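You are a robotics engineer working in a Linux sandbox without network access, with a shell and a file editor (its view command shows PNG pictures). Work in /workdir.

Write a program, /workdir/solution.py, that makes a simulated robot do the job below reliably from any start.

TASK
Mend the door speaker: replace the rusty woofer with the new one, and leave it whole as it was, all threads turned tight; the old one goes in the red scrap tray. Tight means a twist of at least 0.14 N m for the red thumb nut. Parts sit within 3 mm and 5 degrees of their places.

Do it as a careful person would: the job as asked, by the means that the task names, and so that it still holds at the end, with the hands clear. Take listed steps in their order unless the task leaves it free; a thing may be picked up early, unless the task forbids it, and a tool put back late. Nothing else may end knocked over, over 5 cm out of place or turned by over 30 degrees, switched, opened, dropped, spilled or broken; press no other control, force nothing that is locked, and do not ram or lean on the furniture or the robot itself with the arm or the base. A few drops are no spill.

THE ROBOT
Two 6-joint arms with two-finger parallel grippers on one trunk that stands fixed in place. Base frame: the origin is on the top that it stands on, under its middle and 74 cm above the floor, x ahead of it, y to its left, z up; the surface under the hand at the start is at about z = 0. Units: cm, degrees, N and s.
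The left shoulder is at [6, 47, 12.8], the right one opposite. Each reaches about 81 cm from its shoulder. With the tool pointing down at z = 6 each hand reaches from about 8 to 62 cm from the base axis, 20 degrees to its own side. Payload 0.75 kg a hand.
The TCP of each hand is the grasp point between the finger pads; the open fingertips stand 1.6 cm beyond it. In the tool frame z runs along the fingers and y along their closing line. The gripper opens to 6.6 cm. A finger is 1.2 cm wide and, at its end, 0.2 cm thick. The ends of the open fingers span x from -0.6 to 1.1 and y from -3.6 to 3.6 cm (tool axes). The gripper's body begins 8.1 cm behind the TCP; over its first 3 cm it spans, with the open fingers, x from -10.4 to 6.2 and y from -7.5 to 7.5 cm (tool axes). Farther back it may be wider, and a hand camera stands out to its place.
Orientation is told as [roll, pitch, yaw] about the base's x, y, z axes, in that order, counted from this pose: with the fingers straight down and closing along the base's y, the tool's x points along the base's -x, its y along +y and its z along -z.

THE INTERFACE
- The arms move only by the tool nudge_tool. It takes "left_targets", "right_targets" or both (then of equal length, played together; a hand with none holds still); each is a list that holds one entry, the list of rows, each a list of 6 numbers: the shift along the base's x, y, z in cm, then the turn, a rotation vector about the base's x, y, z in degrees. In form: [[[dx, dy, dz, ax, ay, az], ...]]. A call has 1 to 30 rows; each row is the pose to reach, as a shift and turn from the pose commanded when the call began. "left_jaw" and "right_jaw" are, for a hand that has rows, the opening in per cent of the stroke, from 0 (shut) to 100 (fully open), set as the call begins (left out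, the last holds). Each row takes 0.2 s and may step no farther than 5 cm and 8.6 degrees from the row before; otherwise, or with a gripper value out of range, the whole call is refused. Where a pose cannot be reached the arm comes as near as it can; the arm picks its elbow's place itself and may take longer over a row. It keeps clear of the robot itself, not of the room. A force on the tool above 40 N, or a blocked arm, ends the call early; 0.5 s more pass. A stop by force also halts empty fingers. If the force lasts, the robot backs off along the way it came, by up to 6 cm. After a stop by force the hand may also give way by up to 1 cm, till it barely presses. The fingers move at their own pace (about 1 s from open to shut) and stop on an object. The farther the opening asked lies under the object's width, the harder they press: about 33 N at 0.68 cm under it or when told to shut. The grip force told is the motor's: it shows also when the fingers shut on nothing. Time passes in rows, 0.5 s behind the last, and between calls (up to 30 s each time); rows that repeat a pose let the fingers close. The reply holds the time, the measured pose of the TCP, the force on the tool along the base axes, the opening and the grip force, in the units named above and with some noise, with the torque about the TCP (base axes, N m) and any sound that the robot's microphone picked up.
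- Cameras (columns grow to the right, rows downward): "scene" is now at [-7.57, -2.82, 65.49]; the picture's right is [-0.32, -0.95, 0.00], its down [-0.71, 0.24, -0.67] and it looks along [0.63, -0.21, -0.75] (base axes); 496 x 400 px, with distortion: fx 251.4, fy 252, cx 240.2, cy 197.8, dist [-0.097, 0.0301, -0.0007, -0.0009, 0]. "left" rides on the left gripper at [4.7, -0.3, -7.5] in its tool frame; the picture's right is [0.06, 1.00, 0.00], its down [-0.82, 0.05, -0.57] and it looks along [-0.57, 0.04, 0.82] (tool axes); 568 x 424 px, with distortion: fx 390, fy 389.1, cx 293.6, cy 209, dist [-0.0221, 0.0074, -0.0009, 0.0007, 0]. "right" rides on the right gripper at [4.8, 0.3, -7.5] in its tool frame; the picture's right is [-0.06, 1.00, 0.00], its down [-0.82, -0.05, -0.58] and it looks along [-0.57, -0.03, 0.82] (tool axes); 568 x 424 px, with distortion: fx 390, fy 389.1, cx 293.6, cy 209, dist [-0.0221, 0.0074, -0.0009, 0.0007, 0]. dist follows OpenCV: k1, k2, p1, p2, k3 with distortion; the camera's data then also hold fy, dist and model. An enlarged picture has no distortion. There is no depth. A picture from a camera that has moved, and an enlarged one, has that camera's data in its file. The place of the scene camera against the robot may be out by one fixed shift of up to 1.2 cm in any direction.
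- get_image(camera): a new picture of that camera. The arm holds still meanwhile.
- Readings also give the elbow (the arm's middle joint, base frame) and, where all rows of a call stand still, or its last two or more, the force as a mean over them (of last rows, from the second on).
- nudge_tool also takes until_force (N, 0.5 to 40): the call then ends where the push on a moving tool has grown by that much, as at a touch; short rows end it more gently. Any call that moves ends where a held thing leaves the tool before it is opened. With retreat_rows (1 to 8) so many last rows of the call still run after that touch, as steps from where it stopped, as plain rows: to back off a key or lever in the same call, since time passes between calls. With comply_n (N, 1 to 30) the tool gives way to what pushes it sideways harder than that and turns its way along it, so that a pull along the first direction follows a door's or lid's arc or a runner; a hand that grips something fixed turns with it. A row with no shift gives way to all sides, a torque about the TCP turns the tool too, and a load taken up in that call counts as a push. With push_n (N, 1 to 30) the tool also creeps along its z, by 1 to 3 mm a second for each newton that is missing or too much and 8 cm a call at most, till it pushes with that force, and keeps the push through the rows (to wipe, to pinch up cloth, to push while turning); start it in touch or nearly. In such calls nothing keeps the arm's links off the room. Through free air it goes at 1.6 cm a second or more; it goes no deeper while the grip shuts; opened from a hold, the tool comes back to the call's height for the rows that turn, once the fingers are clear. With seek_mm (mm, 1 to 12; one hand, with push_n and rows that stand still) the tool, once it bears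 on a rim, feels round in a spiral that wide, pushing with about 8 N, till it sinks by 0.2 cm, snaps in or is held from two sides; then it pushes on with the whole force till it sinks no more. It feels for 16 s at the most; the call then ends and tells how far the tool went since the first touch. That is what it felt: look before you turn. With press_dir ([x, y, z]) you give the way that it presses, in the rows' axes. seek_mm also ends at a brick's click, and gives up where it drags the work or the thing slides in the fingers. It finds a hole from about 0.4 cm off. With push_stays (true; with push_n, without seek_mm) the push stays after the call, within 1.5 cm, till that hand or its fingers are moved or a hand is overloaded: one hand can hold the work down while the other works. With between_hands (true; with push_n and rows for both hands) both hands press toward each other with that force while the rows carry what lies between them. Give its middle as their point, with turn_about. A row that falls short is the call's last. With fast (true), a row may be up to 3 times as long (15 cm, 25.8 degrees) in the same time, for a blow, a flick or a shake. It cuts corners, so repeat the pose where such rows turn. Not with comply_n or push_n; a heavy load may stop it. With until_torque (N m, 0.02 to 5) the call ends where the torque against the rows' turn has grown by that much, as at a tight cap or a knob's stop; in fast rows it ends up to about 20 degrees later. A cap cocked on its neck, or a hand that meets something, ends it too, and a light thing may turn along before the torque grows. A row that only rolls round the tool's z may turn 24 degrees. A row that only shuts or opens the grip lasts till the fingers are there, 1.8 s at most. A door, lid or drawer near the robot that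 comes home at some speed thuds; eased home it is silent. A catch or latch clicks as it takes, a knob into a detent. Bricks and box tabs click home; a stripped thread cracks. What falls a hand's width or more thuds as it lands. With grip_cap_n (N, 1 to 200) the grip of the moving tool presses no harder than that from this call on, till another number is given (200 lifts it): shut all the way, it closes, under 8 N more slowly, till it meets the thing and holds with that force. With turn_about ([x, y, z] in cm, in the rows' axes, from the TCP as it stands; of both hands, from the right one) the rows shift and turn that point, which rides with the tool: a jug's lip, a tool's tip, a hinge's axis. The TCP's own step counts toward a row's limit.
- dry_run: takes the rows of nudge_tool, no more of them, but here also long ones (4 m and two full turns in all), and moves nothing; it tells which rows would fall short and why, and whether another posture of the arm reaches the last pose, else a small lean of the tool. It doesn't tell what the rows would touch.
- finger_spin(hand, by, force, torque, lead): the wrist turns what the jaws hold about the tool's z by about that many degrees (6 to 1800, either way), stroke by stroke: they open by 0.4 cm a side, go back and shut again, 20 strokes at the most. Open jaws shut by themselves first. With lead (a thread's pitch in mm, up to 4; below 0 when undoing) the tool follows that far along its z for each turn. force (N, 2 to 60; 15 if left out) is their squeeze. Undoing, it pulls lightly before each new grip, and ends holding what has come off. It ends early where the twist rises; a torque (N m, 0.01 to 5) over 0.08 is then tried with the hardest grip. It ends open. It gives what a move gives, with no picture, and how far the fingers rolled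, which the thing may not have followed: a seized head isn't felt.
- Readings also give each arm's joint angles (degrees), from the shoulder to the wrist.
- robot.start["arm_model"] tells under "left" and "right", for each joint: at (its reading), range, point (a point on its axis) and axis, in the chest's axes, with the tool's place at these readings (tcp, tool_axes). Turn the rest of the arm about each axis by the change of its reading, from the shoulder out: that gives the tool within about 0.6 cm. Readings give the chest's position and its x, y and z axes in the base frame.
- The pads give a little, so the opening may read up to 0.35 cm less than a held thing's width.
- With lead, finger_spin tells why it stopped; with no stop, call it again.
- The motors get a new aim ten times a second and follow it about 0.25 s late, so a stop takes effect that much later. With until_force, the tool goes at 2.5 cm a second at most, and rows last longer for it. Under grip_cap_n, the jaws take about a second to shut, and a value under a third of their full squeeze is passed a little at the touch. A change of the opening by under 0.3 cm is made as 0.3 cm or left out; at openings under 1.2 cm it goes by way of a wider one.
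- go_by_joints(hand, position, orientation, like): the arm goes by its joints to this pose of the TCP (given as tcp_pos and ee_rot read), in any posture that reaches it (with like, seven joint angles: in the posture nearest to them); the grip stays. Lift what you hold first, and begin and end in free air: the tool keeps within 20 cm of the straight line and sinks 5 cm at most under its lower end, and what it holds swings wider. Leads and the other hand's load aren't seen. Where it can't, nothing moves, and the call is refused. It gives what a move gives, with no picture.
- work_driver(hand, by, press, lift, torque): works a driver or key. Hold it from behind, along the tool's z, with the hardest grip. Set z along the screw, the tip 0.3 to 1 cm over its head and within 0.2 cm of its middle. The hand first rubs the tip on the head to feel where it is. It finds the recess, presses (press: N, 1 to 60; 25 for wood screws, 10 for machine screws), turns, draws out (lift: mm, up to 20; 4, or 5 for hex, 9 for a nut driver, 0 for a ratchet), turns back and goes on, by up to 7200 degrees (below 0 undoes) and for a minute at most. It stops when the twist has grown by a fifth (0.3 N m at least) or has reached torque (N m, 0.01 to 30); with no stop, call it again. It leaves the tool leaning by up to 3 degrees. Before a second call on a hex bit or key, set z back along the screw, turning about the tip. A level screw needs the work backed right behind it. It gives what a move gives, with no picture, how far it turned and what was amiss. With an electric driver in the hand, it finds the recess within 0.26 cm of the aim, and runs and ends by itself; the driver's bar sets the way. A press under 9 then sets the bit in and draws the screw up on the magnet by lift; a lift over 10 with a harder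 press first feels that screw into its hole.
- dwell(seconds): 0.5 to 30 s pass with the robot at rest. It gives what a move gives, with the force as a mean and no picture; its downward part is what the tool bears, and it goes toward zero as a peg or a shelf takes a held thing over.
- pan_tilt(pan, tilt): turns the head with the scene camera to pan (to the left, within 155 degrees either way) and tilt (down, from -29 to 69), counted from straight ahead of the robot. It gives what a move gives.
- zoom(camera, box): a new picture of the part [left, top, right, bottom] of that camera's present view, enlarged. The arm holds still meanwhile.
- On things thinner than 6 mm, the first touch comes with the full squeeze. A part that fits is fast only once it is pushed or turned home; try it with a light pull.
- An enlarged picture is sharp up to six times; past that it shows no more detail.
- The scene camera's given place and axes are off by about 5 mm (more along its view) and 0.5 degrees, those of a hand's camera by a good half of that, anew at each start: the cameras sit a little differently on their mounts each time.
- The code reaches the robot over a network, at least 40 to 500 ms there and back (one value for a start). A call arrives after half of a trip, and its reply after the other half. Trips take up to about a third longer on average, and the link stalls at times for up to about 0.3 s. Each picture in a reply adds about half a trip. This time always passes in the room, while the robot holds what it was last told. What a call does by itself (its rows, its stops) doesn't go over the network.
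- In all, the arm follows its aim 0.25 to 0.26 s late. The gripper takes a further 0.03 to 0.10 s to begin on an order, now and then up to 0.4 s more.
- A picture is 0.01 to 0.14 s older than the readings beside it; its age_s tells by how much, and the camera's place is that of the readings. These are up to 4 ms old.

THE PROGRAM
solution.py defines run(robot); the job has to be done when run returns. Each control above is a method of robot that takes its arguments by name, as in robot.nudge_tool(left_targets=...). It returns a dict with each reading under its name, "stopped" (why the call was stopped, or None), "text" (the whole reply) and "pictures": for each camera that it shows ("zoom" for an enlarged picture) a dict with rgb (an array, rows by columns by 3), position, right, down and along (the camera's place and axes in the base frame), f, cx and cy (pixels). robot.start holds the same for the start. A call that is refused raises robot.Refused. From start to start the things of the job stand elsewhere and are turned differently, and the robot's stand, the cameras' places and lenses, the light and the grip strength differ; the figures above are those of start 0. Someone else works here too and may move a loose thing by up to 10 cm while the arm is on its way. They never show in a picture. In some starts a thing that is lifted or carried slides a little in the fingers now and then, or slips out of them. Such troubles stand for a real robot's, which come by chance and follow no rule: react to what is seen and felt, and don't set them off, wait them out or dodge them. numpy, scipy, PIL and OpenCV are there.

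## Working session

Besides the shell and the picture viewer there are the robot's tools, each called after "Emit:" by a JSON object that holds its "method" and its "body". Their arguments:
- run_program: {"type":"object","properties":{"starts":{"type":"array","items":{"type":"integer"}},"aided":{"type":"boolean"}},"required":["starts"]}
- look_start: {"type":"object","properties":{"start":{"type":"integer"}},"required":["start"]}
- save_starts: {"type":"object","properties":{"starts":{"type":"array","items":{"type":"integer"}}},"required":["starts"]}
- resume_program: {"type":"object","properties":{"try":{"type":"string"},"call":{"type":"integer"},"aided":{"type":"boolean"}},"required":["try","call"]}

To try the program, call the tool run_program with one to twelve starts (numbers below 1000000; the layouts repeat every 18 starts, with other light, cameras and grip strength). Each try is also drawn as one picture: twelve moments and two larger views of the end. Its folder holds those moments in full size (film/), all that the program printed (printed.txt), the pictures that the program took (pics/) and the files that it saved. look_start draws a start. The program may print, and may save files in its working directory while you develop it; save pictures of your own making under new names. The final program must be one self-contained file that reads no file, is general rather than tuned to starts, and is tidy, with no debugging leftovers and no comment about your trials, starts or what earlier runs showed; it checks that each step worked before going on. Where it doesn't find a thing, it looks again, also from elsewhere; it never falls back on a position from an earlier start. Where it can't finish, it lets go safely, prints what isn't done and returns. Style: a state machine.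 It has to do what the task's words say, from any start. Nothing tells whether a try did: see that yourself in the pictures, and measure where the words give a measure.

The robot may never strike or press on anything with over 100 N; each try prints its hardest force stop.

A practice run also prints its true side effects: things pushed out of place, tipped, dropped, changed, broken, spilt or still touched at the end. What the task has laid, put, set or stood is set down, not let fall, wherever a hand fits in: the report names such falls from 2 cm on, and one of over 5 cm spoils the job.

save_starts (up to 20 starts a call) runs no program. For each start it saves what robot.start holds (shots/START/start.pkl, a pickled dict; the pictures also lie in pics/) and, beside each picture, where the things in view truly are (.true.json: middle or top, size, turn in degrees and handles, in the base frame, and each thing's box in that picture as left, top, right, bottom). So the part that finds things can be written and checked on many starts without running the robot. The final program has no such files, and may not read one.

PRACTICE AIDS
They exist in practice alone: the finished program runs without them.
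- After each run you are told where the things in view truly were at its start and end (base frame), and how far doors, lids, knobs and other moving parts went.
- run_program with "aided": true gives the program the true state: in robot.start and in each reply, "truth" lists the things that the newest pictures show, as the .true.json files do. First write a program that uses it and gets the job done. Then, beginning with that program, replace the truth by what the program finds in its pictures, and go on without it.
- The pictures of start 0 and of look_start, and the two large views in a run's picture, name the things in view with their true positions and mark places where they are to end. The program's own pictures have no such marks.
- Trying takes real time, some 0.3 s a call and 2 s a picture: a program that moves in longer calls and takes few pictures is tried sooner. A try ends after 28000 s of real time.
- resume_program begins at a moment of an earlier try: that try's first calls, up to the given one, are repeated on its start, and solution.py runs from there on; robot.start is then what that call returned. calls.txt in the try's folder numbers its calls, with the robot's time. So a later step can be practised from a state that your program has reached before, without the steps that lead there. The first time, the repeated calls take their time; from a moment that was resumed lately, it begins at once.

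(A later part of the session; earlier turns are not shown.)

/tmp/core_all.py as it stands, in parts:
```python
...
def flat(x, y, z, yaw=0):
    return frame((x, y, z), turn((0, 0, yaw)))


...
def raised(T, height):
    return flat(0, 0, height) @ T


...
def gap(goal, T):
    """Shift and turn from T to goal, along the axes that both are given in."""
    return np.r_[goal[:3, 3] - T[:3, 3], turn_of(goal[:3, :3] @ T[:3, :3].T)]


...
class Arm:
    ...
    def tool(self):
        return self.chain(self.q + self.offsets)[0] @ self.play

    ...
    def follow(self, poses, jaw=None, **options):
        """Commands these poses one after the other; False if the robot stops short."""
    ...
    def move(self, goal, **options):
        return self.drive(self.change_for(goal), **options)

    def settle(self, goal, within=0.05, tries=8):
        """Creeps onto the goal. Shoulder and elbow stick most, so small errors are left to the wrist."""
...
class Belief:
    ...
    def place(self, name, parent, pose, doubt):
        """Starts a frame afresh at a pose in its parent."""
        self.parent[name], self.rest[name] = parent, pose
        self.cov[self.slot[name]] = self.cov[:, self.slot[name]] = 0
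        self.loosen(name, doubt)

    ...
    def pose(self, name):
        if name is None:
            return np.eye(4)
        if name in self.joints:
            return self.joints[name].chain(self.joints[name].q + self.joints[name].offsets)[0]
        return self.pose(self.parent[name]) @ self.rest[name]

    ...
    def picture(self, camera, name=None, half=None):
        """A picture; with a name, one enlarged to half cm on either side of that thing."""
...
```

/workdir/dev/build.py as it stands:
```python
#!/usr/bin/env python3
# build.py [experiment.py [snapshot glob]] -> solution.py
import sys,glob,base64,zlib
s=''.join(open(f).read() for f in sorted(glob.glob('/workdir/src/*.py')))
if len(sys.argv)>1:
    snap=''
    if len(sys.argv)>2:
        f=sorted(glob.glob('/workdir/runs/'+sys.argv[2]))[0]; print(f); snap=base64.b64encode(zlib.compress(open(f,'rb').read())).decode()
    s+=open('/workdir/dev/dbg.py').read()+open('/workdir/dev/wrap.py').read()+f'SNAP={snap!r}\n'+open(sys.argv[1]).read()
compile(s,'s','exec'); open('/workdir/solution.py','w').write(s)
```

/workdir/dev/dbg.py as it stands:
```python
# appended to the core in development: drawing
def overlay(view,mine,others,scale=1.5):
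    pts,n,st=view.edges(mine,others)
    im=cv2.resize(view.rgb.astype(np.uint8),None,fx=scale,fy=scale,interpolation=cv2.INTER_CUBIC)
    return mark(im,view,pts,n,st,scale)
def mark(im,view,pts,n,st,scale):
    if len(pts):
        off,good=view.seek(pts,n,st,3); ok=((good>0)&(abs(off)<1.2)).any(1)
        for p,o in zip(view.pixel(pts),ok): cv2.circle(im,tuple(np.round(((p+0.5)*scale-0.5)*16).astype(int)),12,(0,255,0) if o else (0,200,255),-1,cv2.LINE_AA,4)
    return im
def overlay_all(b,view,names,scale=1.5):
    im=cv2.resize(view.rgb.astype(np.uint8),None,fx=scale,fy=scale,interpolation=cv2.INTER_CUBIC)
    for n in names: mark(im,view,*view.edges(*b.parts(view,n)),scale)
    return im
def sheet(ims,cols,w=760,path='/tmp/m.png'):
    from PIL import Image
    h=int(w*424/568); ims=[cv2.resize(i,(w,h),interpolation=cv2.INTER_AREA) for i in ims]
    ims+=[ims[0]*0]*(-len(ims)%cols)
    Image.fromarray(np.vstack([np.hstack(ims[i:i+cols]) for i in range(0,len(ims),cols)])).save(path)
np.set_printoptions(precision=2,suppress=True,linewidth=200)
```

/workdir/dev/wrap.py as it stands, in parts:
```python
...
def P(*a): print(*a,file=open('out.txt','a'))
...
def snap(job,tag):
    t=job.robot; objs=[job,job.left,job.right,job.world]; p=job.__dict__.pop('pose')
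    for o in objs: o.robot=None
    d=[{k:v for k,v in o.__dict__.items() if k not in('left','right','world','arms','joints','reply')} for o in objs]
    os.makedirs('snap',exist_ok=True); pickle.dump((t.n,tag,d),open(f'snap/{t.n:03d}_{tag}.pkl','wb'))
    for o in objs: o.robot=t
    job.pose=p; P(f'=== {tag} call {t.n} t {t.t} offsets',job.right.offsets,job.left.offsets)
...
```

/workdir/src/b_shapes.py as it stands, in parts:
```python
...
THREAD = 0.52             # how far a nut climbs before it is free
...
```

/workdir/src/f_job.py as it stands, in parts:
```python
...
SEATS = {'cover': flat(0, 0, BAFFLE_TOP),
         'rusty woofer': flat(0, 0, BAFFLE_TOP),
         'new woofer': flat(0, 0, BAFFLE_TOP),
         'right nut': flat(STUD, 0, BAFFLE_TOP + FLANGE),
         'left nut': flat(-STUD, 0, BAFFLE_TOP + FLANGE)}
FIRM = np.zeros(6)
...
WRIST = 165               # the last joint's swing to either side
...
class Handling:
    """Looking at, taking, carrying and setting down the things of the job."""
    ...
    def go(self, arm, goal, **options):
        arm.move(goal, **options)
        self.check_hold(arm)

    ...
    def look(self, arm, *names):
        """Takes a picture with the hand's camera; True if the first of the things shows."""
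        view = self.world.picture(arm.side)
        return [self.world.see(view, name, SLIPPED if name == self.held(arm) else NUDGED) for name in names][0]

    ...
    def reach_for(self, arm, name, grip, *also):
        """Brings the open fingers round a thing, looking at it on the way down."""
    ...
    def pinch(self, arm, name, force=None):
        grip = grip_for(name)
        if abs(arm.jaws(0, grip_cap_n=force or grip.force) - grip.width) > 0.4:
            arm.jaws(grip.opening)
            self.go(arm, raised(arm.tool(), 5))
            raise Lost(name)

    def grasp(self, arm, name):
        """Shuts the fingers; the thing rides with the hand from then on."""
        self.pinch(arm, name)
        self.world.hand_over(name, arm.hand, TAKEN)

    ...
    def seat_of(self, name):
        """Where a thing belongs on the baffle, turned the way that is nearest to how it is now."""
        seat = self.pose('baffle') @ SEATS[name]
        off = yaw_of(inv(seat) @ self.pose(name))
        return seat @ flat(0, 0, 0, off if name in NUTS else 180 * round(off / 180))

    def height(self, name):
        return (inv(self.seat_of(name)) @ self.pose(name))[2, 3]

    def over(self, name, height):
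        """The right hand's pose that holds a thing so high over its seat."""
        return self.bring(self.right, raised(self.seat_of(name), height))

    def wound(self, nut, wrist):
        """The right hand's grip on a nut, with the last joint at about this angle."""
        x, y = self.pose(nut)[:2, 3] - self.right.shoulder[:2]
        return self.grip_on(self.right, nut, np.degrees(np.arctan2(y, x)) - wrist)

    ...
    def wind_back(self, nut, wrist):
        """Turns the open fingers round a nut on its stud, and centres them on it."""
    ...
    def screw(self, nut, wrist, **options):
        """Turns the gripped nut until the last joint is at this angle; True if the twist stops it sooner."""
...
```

View /tmp/m.png

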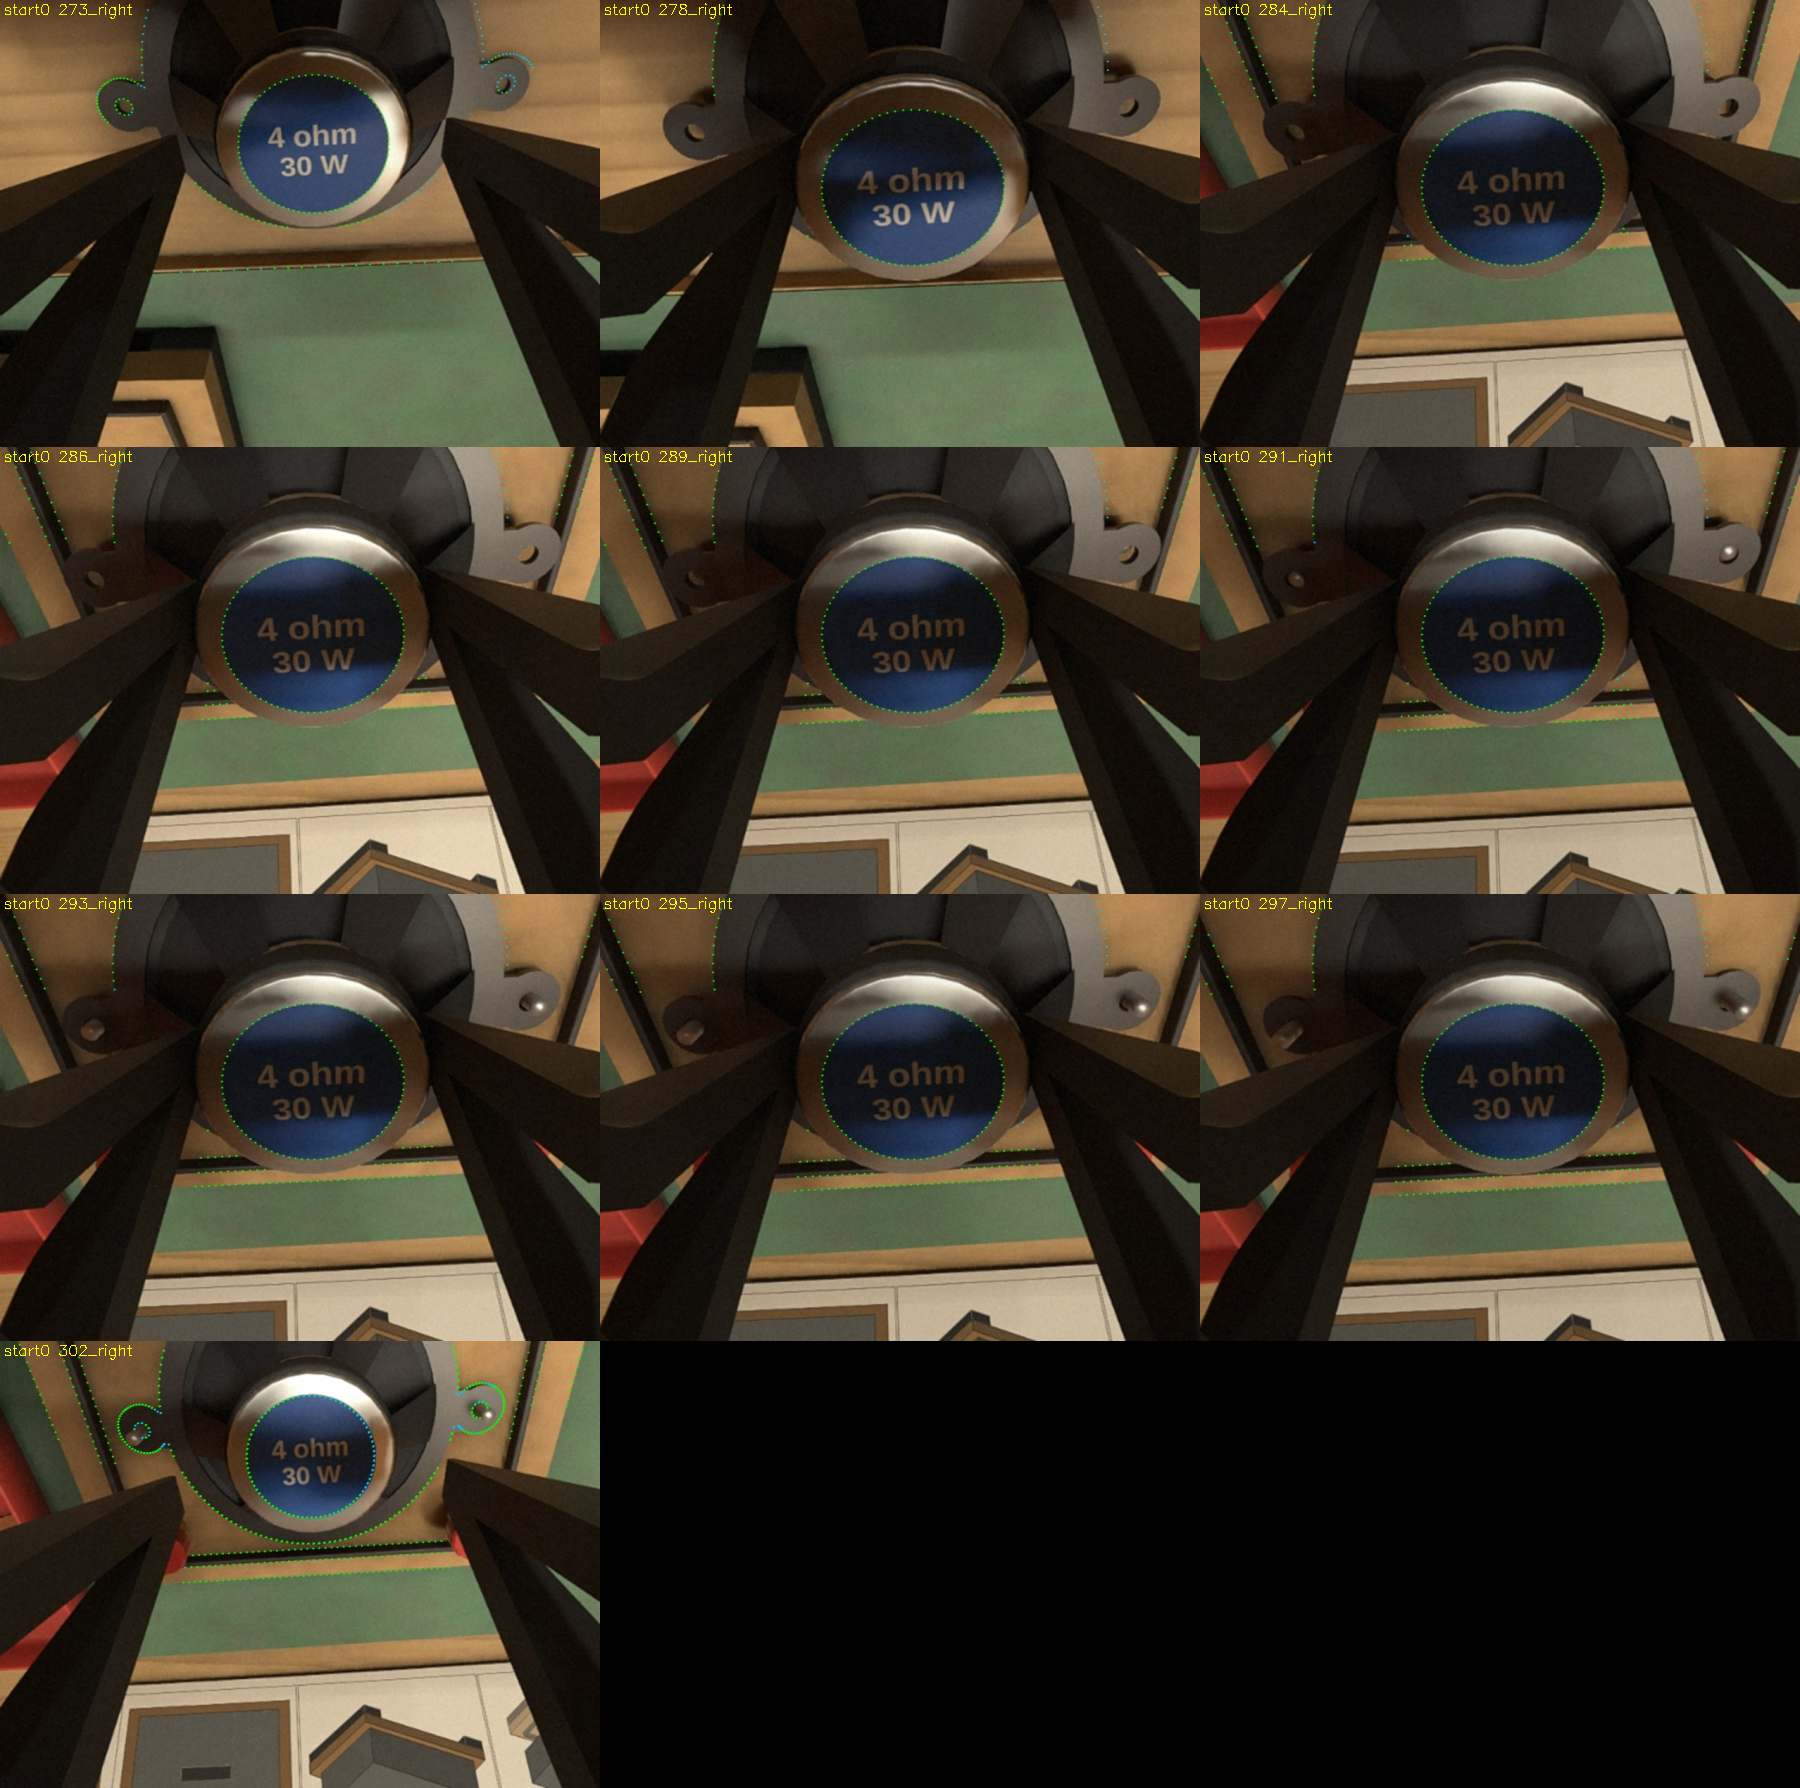

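```bash
cd /workdir
cat > dev/xc.py <<'E'
_g=Handling.gained
def gained(s,*a):
    g=_g(s,*a); P('GAINED',round(g,2)); return g
Handling.gained=gained
def rel(job,name,tag=''):
    p=job.pose(name)[:2,3]; tr=job.robot.truth or []
    t=sorted([a for a in tr if 'centre' in a and (a['name'].endswith(name) or 'nut' in name and 'nut' in a['name'])],key=lambda a:norm(a['centre'][:2]-p))[:1]+[a for a in tr if a['name']=='speaker baffle']
    P('REL',tag,name,gap(inv(job.seat_of(name))@job.pose(name),np.eye(4)),[(a['centre'],a['yaw'],a.get('tilt')) for a in t])
E
cat dev/xc.py - > dev/x6.py <<'E'
def experiment(job,state):
    r=job.right; w=job.world; nut='right nut'
    job.reach_for(r,nut,job.wound(nut,-150),'baffle'); job.grasp(r,nut)
    job.go(r,raised(r.tool(),2.0),speed=4); job.look(r,nut,'baffle'); rel(job,nut)
    job.go(r,job.over(nut,1.8),speed=5); snap(job,'over')
    for h in (1.35,):
        job.look(r,nut,'baffle'); rel(job,nut); r.settle(job.over(nut,h),0.05); rel(job,nut)
    job.look(r,nut,'baffle'); rel(job,nut)
    for h in (0.9,0.3):
        r.move(job.over(nut,h),speed=1.5); job.look(r,nut,'baffle'); rel(job,nut,h)
        if job.height(nut)>h+0.5: return
    w.place(nut,'baffle',raised(SEATS[nut],THREAD),FIRM); snap(job,'on')
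    for i in range(10):
        hit=job.screw(nut,WRIST,until_torque=0.1); job.look(r,'baffle'); rel(job,nut,f'stroke {i} q6 {r.q[5]:.0f} Tz {r.torque}')
        if hit: break
        job.wind_back(nut,-WRIST); job.pinch(r,nut,10); snap(job,f'grip{i}')
    snap(job,'hit')
    job.wind_back(nut,-100); job.pinch(r,nut,20); snap(job,'final')
    for i in range(30):
        r.follow([r.command@flat(0,0,0,3)]*3); w.picture('right') if i%3==2 else 0
        rel(job,nut,f'q6 {r.q[5]:.1f} Tz {r.torque} w {r.width} {r.squeeze}')
        if 'heard' in r.reply['text']: break
E
python3 dev/build.py dev/x6.py '020_start0/snap/302_nuts*'
```

```text
/workdir/runs/020_start0/snap/302_nuts.pkl
```

Emit:
{"method": "resume_program", "body": {"try": "020_start0", "call": 302, "aided": true}}

```text
start 0: the program ran to its end; ended at 673 s after 125 calls; force stops 0; side effects: sp nut is still touched; picture: runs/021_start0/film.png
truly, at the start (base frame, cm): new woofer middle [35.9, 11.7, 3.6], turned -9.0 degrees; grey splash cover middle [33.8, -14.8, 8.1], turned -90.0 degrees; scrap top [37.8, -39.1, 1.6], turned -90.0 degrees; green work shorts middle [33.2, 33.1, 3.4], its own corners (two of the hem, then the upper outer ends) [[32.2, 28.5, 0.1], [45.1, 29.4, 0.1], [45.0, 39.8, 0.5], [30.2, 42.4, 0.2]], the middle of its top edge [40.8, 35.1, 0.1], 18% lying open; red scrap tray middle [37.8, -39.1, 2.6], turned -90.0 degrees; speaker baffle middle [33.8, -14.8, 3.5], turned -90.0 degrees; green work board middle [35.8, -14.8, 0.6], turned -90.0 degrees
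truly, at the end (base frame, cm): new woofer middle [32.9, -14.6, 6.7], turned 86.0 degrees; red thumb nut middle [38.1, -8.2, 5.6], turned -10.0 degrees; red thumb nut middle [32.4, -21.4, 5.8], turned -72.0 degrees; grey splash cover middle [12.5, -23.6, 3.8], turned -90.0 degrees; rusty woofer middle [38.4, -38.5, 4.0], turned -92.0 degrees; scrap top [37.8, -39.1, 1.6], turned -90.0 degrees; speaker baffle middle [32.9, -14.6, 3.5], turned -94.0 degrees; green work board middle [35.8, -14.8, 0.6], turned -90.0 degrees; red scrap tray middle [37.8, -39.1, 2.6], turned -90.0 degrees; green work shorts middle [33.2, 33.1, 3.4], its own corners (two of the hem, then the upper outer ends) [[32.2, 28.5, 0.1], [45.1, 29.4, 0.1], [45.0, 39.8, 0.5], [30.2, 42.4, 0.2]], the middle of its top edge [40.8, 35.1, 0.1], 18% lying open; speaker leaflet middle [63.2, -11.2, 13.3], turned -90.0 degrees
```

```bash
cd /workdir; grep -E '^(GAINED|REL|===|Trace|     >)' runs/021_start0/out.txt | sed 's/offsets.*//; s/ d\[[^]]*\]//g; s/right nut//' | cut -c1-200 | head -64; ls runs/021_start0/ov | tr '\n' ' '
```

```text
REL   [-2.04  4.1   1.82 -0.08 -0.25 -0.  ] [([37.7, -22.1, 7.7], -33.0, 1), ([33.2, -15.4, 3.5], -91.0, 0)]
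=== over call 315 t 519.9 
REL   [ 0.09 -0.07  1.46 -0.02 -0.13 -0.  ] [([33.1, -22.3, 7.3], -32.0, 0), ([33.2, -15.4, 3.5], -91.0, 0)]
REL   [-0.04  0.02  1.4   0.05  0.24 -0.  ] [([33.1, -22.1, 7.3], -33.0, 0), ([33.2, -15.4, 3.5], -91.0, 0)]
REL   [-0.03 -0.14  1.41 -0.17  0.41  0.  ] [([33.1, -22.1, 7.3], -33.0, 0), ([33.2, -15.4, 3.5], -91.0, 0)]
REL 0.9  [ 0.11 -0.04  0.84 -0.15 -0.12 -0.  ] [([33.1, -22.3, 6.7], -33.0, 0), ([33.2, -15.4, 3.5], -91.0, 0)]
REL 0.3  [ 0.01  0.02  0.47  0.12  0.01 -0.  ] [([33.2, -22.2, 6.3], -33.0, 0), ([33.3, -15.4, 3.5], -91.0, 0)]
=== on call 325 t 528.0 
REL stroke 0 q6 164 Tz 0.0  [ 0.    0.    0.43  0.   -0.    0.  ] [([33.0, -22.2, 6.3], 10.0, 0), ([33.2, -15.4, 3.5], -91.0, 0)]
=== grip0 call 335 t 544.0 
REL stroke 1 q6 164 Tz 0.05  [ 0.    0.    0.34 -0.    0.    0.  ] [([33.0, -22.2, 6.2], 41.0, 0), ([33.2, -15.4, 3.5], -91.0, 0)]
=== grip1 call 345 t 559.5 
REL stroke 2 q6 164 Tz 0.1  [-0.    0.    0.25 -0.    0.   -0.  ] [([33.0, -22.2, 6.2], 71.0, 0), ([33.2, -15.4, 3.5], -91.0, 0)]
=== grip2 call 353 t 573.2 
REL stroke 3 q6 164 Tz 0.08  [ 0.   -0.    0.16  0.    0.    0.  ] [([32.9, -22.3, 6.1], 101.0, 0), ([33.1, -15.5, 3.5], -92.0, 0)]
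=== grip3 call 359 t 585.9 
REL stroke 4 q6 164 Tz 0.04  [0.   0.   0.07 0.   0.   0.  ] [([32.9, -22.3, 6.0], 131.0, 0), ([33.1, -15.5, 3.5], -92.0, 0)]
=== grip4 call 365 t 597.4 
REL stroke 5 q6 164 Tz 0.1  [-0.  0.  0. -0. -0.  0.] [([32.9, -22.3, 5.9], 161.0, 0), ([33.1, -15.5, 3.5], -92.0, 0)]
=== grip5 call 372 t 609.9 
REL stroke 6 q6 164 Tz 0.17  [ 0. -0. -0.  0.  0.  0.] [([32.9, -22.3, 5.9], -45.0, 0), ([33.1, -15.5, 3.5], -92.0, 0)]
=== grip6 call 378 t 623.4 
     > stopped in row 6 (right hand): the held thing left the tool; the commanded pose is now the measured one
REL stroke 7 q6 -82 Tz -0.05  [ 0.  0.  0. -0.  0. -0.] [([32.5, -21.4, 5.9], -48.0, 0), ([32.9, -14.7, 3.5], -94.0, 0)]
=== hit call 380 t 625.3 
=== final call 387 t 634.0 
REL q6 -98.5 Tz 0.2 w 2.09 17.4  [-0. -0.  0. -0. -0.  0.] [([32.3, -21.5, 5.9], -50.0, 0), ([32.8, -14.7, 3.5], -94.0, 0)]
REL q6 -95.5 Tz 0.24 w 2.09 17.7  [-0. -0.  0. -0. -0.  0.] [([32.3, -21.5, 5.9], -51.0, 0), ([32.8, -14.7, 3.5], -94.0, 0)]
REL q6 -92.7 Tz 0.22 w 2.1 18.1  [-0. -0.  0. -0. -0.  0.] [([32.3, -21.5, 5.8], -52.0, 0), ([32.8, -14.7, 3.5], -94.0, 0)]
REL q6 -89.6 Tz 0.19 w 2.11 18.4  [-0. -0.  0. -0. -0.  0.] [([32.3, -21.5, 5.8], -52.0, 0), ([32.8, -14.7, 3.5], -94.0, 0)]
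REL q6 -86.4 Tz 0.17 w 2.11 18.0  [-0. -0.  0. -0. -0.  0.] [([32.3, -21.5, 5.8], -52.0, 0), ([32.8, -14.7, 3.5], -94.0, 0)]
REL q6 -83.4 Tz 0.11 w 2.1 18.0  [-0. -0.  0. -0. -0.  0.] [([32.3, -21.5, 5.8], -52.0, 0), ([32.8, -14.7, 3.5], -94.0, 0)]
REL q6 -80.3 Tz 0.14 w 2.09 17.8  [-0. -0.  0. -0. -0.  0.] [([32.3, -21.5, 5.8], -52.0, 0), ([32.8, -14.7, 3.5], -94.0, 0)]
REL q6 -77.2 Tz 0.1 w 2.06 19.6  [-0. -0.  0. -0. -0.  0.] [([32.3, -21.5, 5.8], -52.0, 0), ([32.8, -14.7, 3.5], -94.0, 0)]
REL q6 -74.8 Tz 0.16 w 2.05 19.3  [-0. -0.  0. -0. -0.  0.] [([32.3, -21.5, 5.8], -53.0, 0), ([32.8, -14.7, 3.5], -94.0, 0)]
REL q6 -71.4 Tz 0.17 w 2.05 19.3  [-0. -0.  0. -0. -0.  0.] [([32.3, -21.5, 5.8], -53.0, 0), ([32.8, -14.7, 3.5], -94.0, 0)]
REL q6 -69.5 Tz 0.23 w 2.06 18.9  [-0. -0.  0. -0. -0.  0.] [([32.3, -21.5, 5.8], -53.0, 0), ([32.8, -14.7, 3.5], -94.0, 0)]
REL q6 -66.5 Tz 0.26 w 2.06 19.5  [-0. -0.  0. -0. -0.  0.] [([32.3, -21.5, 5.8], -54.0, 0), ([32.8, -14.7, 3.5], -94.0, 0)]
REL q6 -63.3 Tz 0.24 w 2.06 19.8  [-0. -0.  0. -0. -0.  0.] [([32.3, -21.5, 5.8], -56.0, 0), ([32.8, -14.7, 3.5], -94.0, 0)]
REL q6 -60.2 Tz 0.23 w 2.06 20.0  [-0. -0.  0. -0. -0.  0.] [([32.3, -21.5, 5.8], -56.0, 0), ([32.8, -14.7, 3.5], -94.0, 0)]
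REL q6 -56.9 Tz 0.24 w 2.08 20.2  [-0. -0.  0. -0. -0.  0.] [([32.3, -21.5, 5.8], -57.0, 0), ([32.8, -14.7, 3.5], -94.0, 0)]
REL q6 -53.5 Tz 0.15 w 2.06 19.3  [-0. -0.  0. -0. -0.  0.] [([32.3, -21.5, 5.8], -57.0, 0), ([32.8, -14.7, 3.5], -94.0, 0)]
REL q6 -50.7 Tz 0.17 w 2.05 19.5  [-0. -0.  0. -0. -0.  0.] [([32.4, -21.5, 5.8], -57.0, 0), ([32.8, -14.7, 3.5], -94.0, 0)]
REL q6 -48.4 Tz 0.28 w 2.03 19.0  [-0. -0.  0. -0. -0.  0.] [([32.4, -21.5, 5.8], -57.0, 0), ([32.8, -14.7, 3.5], -94.0, 0)]
REL q6 -44.9 Tz 0.26 w 2.02 18.0  [-0. -0.  0. -0. -0.  0.] [([32.4, -21.5, 5.8], -57.0, 0), ([32.8, -14.7, 3.5], -94.0, 0)]
REL q6 -42.2 Tz 0.26 w 2.02 18.3  [-0. -0.  0. -0. -0.  0.] [([32.4, -21.4, 5.8], -58.0, 0), ([32.8, -14.7, 3.5], -94.0, 0)]
REL q6 -38.9 Tz 0.3 w 2.02 18.3  [-0. -0.  0. -0. -0.  0.] [([32.4, -21.4, 5.8], -58.0, 0), ([32.8, -14.7, 3.5], -94.0, 0)]
REL q6 -35.6 Tz 0.22 w 1.98 19.7  [-0. -0.  0. -0. -0.  0.] [([32.4, -21.4, 5.8], -58.0, 0), ([32.8, -14.7, 3.5], -94.0, 0)]
REL q6 -33.4 Tz 0.34 w 1.97 19.7  [-0. -0.  0. -0. -0.  0.] [([32.4, -21.4, 5.8], -60.0, 0), ([32.9, -14.6, 3.5], -94.0, 0)]
REL q6 -30.8 Tz 0.38 w 1.97 19.6  [-0. -0.  0. -0. -0.  0.] [([32.4, -21.4, 5.8], -62.0, 0), ([32.9, -14.6, 3.5], -94.0, 0)]
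REL q6 -27.3 Tz 0.26 w 1.98 20.3  [-0. -0.  0. -0. -0.  0.] [([32.4, -21.4, 5.8], -65.0, 0), ([32.9, -14.6, 3.5], -94.0, 0)]
REL q6 -24.7 Tz 0.43 w 1.98 19.7  [-0. -0.  0. -0. -0.  0.] [([32.4, -21.4, 5.8], -66.0, 0), ([32.9, -14.6, 3.5], -94.0, 0)]
REL q6 -22.0 Tz 0.46 w 1.98 19.7  [-0. -0.  0. -0. -0.  0.] [([32.4, -21.4, 5.8], -69.0, 0), ([32.9, -14.6, 3.5], -94.0, 0)]
REL q6 -18.4 Tz 0.25 w 1.99 20.6  [-0. -0.  0. -0. -0.  0.] [([32.4, -21.4, 5.8], -69.0, 0), ([32.9, -14.6, 3.5], -94.0, 0)]
REL q6 -16.3 Tz 0.43 w 2.0 20.1  [-0. -0.  0. -0. -0.  0.] [([32.4, -21.4, 5.8], -69.0, 0), ([32.9, -14.6, 3.5], -94.0, 0)]
REL q6 -13.2 Tz 0.44 w 2.0 20.5  [-0. -0.  0. -0. -0.  0.] [([32.4, -21.4, 5.8], -72.0, 0), ([32.9, -14.6, 3.5], -94.0, 0)]
=== end call 427 t 672.5 
306_right.jpg 308_right.jpg 314_right.jpg 316_right.jpg 321_right.jpg 323_right.jpg 325_right.jpg 327_right.jpg 330_right.jpg 337_right.jpg 340_right.jpg 347_right.jpg 350_right.jpg 355_right.jpg 358_right.jpg 361_right.jpg 364_right.jpg 367_right.jpg 370_right.jpg 374_right.jpg 377_right.jpg 380_right.jpg 384_right.jpg 391_right.jpg 395_right.jpg 399_right.jpg 403_right.jpg 407_right.jpg 411_right.jpg 415_right.jpg 419_right.jpg 423_right.jpg 427_right.jpg 
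```

```bash
cd /workdir; wc -l src/*.py dev/*.py | tail -80
```

```text
    72 src/a_geometry.py
   126 src/b_shapes.py
   151 src/c_vision.py
   181 src/d_arm.py
   208 src/e_belief.py
   230 src/f_job.py
   132 src/g_job.py
    10 dev/build.py
     3 dev/core.py
    20 dev/dbg.py
    34 dev/e1.py
    17 dev/e2.py
    17 dev/e3.py
    25 dev/e4.py
    11 dev/e5.py
    24 dev/e6.py
    21 dev/e7.py
     8 dev/ed.py
     8 dev/g1.py
    56 dev/g2.py
    14 dev/g3.py
    41 dev/g4.py
    20 dev/g5.py
    31 dev/g6.py
    20 dev/g7.py
    54 dev/geo.py
    57 dev/gfit.py
    14 dev/k1.py
    40 dev/k2.py
    46 dev/k3.py
    30 dev/k4.py
    28 dev/k5.py
    20 dev/mont.py
    30 dev/n1.py
    11 dev/ov.py
    18 dev/plot.py
    16 dev/s1.py
    24 dev/s2.py
    19 dev/t1.py
   160 dev/vis.py
    80 dev/wrap.py
    10 dev/x1.py
    13 dev/x2.py
     5 dev/x3.py
    19 dev/x4.py
    19 dev/x5.py
    30 dev/x6.py
     8 dev/xc.py
    58 dev/xlib.py
  2289 total
```

```bash
cd /workdir; cat src/a_geometry.py src/b_shapes.py
```

```text
"""Mend the door speaker.

Cover off, thumb nuts off, rusty woofer into the tray, new woofer onto the studs,
nuts on and tight, cover back on.  The parts are found by laying edge models over the
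pictures; one Kalman filter holds their poses together with the errors of the cameras
and of the arms' joints.  Lengths are in cm, angles in degrees.
"""
from collections import Counter, namedtuple

import cv2
import numpy as np
from numpy.linalg import inv, norm, solve
from scipy.spatial import ConvexHull
from scipy.spatial.transform import Rotation


# ---------------------------------------------------------------- poses

def turn(vector):
    return cv2.Rodrigues(np.radians(np.array(vector, float)))[0]


def turn_of(R):
    return Rotation.from_matrix(R).as_rotvec(degrees=True)


def frame(position=(0, 0, 0), R=np.eye(3)):
    T = np.eye(4)
    T[:3, :3], T[:3, 3] = R, position
    return T


def flat(x, y, z, yaw=0):
    return frame((x, y, z), turn((0, 0, yaw)))


def yaw_of(T):
    return np.degrees(np.arctan2(T[1, 0], T[0, 0]))


def tilt_of(T):
    return np.degrees(np.arccos(np.clip(T[2, 2], -1, 1)))


def raised(T, height):
    return flat(0, 0, height) @ T


def twist(change):
    return frame(change[:3], turn(change[3:]))


def gap(goal, T):
    """Shift and turn from T to goal, along the axes that both are given in."""
    return np.r_[goal[:3, 3] - T[:3, 3], turn_of(goal[:3, :3] @ T[:3, :3].T)]


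def put(T, points):
    return np.asarray(points) @ T[:3, :3].T + T[:3, 3]


def unit(v):
    return v / np.maximum(norm(v, axis=-1, keepdims=True), 1e-9)


def adjoint(T):
    """Carries a small shift and turn from the frame T into the frame that T is given in."""
    R = T[:3, :3]
    return np.block([[R, np.radians(np.cross(T[:3, 3], R.T).T)], [0 * R, R]])


DOWN = frame(R=np.diag([-1.0, 1.0, -1.0]))


# ---------------------------------------------------------------- shapes

def box(length, width, x=0, y=0):
    return np.array([[1, -1], [1, 1], [-1, 1], [-1, -1]]) * (length / 2, width / 2) + (x, y)


def disc(radius, x=0, y=0, n=40):
    t = np.arange(n) * 2 * np.pi / n
    return np.c_[np.cos(t), np.sin(t)] * radius * (1 + (np.pi / n) ** 2 / 3) + (x, y)


# How the tone changes on crossing an edge outwards: weights on the steps in
# brightness and in redness, and on their sizes where the sign is unknown.
PLAIN = (0, 0, 0, 0)
DARK = (1.3, 0, 0, 0)
SHADE = (-2, 0, 0, 0)
FOLD = (0, 0, 3, 2)
SPOT = (3, 0, 0, 0)
WOOD = (-0.7, -1.7, 0, 0)
RED = (0, -2, 0, 0)
KNOB = (0, -2.5, 0.6, 0)
BRASS = (0.5, 0, 1.2, 2)
RUBBER = (0.7, 1.8, 0, 0)
GREY = (0, 0, 0.5, 3.5)
COOL = (0, 2.2, 0, 0)
STEEL = (0.8, 0, 0.3, 3.5)
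RUST = (0.5, 0, 0.7, 2.5)
RUSTY_CAP = (-0.5, 0, 0.7, 2.5)
HOLE = (0, 0, 1.5, 3)


class Solid:
    """A convex prism or frustum, with sample points along the edges that can be seen."""

    def __init__(self, low, z0, z1, outline=PLAIN, crease=PLAIN, high=None, spacing=0.3):
        A = np.c_[low, np.full(len(low), z0)]
        B = np.c_[low if high is None else high, np.full(len(low), z1)]
        side, up = unit(np.cross(np.roll(A, -1, 0) - A, B - A)), np.array([0, 0, 1.0])
        self.corners = np.vstack([A, B])
        self.normals = np.vstack([side, up, -up])
        self.levels = np.r_[(side * A).sum(1), z1, -z0]
        rows = []
        for i in range(len(A) if any(outline + crease) else 0):
            j = (i + 1) % len(A)
            for a, b, one, other, inner in ((B[i], B[j], up, side[i], crease),
                                            (A[i], A[j], -up, side[i], PLAIN),
                                            (A[i], B[i], side[i - 1], side[i], PLAIN)):
                n = round(norm(b - a) / spacing + 0.3)
                rows += [np.r_[a + (k + 0.5) / n * (b - a), unit(b - a), one, other, outline, inner]
                         for k in range(n)]
        self.samples = np.array(rows).reshape(-1, 20)

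    def hides(self, eye, points):
        rate = (points - eye) @ self.normals.T
        t = (self.levels - 0.03 - self.normals @ eye) / np.where(rate == 0, 1e-9, rate)
        return np.where(rate < 0, t, 0).max(1).clip(0) < np.where(rate >= 0, t, 1).min(1).clip(None, 1)


BOTH = (1, -1)
STUD = 6.8                # from the baffle's middle
BAFFLE_TOP = 3.1
STUD_TOP = 4.5
FLANGE = 0.3
PITCH = 0.1
THREAD = 0.52             # how far a nut climbs before it is free
BOARD_TOP = 1.2
FINGERTIP = 1.6           # beyond the TCP


def woofer(flange, cap):
    return [Solid(disc(5.9, n=72), 0, FLANGE, flange),
            Solid(disc(5.0, n=20), FLANGE, 2.95, high=disc(2.2, n=20)),
            Solid(disc(2.75), 3.25, 4.7), cap,
            *(Solid(disc(0.95, k * STUD, n=24), 0, FLANGE, flange, spacing=0.14) for k in BOTH),
            *(Solid(box(0.8, 1.2, k * 5.9), -0.05, FLANGE + 0.05) for k in BOTH),
            *(Solid(disc(0.31, k * STUD, n=12), 0.299, 0.301, HOLE, spacing=0.15) for k in BOTH)]


def finger(k):
    blade = Solid(box(3.21, 1.546, 0.072, k * 1.159), -2.4, FINGERTIP, DARK,
                  high=box(1.0, 0.167, 0.383, k * 0.083), spacing=0.1)
    x, z = blade.samples[:, 0], blade.samples[:, 2]
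    blade.samples = blade.samples[(z > -1) | ((x < 0) & (z > -2.39))]
    return [blade]


def finger_hull(k):
    return [Solid(box(4.4, 2.9, 0.5, k * 1.3), -2.4, 1.75, high=box(1.5, 0.5, 0.5, k * 0.1)),
            Solid(box(5.6, 6, 0.15, k * 2.9), -8, -1.7)]


NUT = [Solid(disc(1.093, n=32), 1.445, 2.353, KNOB, spacing=0.2),
       Solid(disc(1.006, n=32), 2.2, 2.487, KNOB, FOLD, spacing=0.2),
       Solid(disc(0.615, n=16), 0, 1.6, BRASS, spacing=0.2),
       Solid(disc(0.286, n=12), 2.486, 2.488, SPOT, spacing=0.15)]
SHAPES = {
    'board': [Solid(box(69.8, 27.8), BOARD_TOP - 0.02, BOARD_TOP, COOL, spacing=0.6)],
    'tray': [Solid(box(18.55, 18.55), 0, 2.62, RED, high=box(19, 19), spacing=0.5)],
    'baffle': [Solid(box(21, 16), 1.5, BAFFLE_TOP, WOOD, SHADE)]
              + [Solid(box(2.4, 16, k * 9.3), 0, 1.5) for k in BOTH]
              + [Solid(disc(0.2, k * STUD, n=12), BAFFLE_TOP, STUD_TOP) for k in BOTH]
              + [Solid(box(17.43, 0.25, 0, k * 6.465), BAFFLE_TOP, 3.75, RUBBER) for k in BOTH]
              + [Solid(box(0.25, 13.18, k * 8.59), BAFFLE_TOP, 3.75, RUBBER) for k in BOTH],
    'cover': [Solid(box(18.12, 13.9), 0, 5.8, GREY, SHADE), Solid(box(5.88, 1.33), 5.8, 7.47, DARK)],
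    'rusty woofer': woofer(RUST, Solid(disc(2.58), 4.78, 4.8, RUSTY_CAP)),
    'new woofer': woofer(STEEL, Solid(disc(1.97), 4.83, 4.85, RUBBER, spacing=0.15)),
    'right nut': NUT,
    'left nut': NUT,
}
CORNERS = {name: np.vstack([solid.corners for solid in shape]) for name, shape in SHAPES.items()}
FINGERS = {k: finger(k) for k in BOTH}
FINGER_HULLS = {k: finger_hull(k) for k in BOTH}
WRIST_HULL = [Solid(box(12, 15), -24, -8.1)]


def rim(points):
    """The corners of the points' outline, seen from above."""
    return points[ConvexHull(points[:, :2]).vertices, :2]


def outside(outline, points):
    """How far the points lie outside a convex outline; negative inside."""
    sides = ConvexHull(outline).equations
    return (points[..., :2] @ sides[:, :2].T + sides[:, 2]).max(-1)
```

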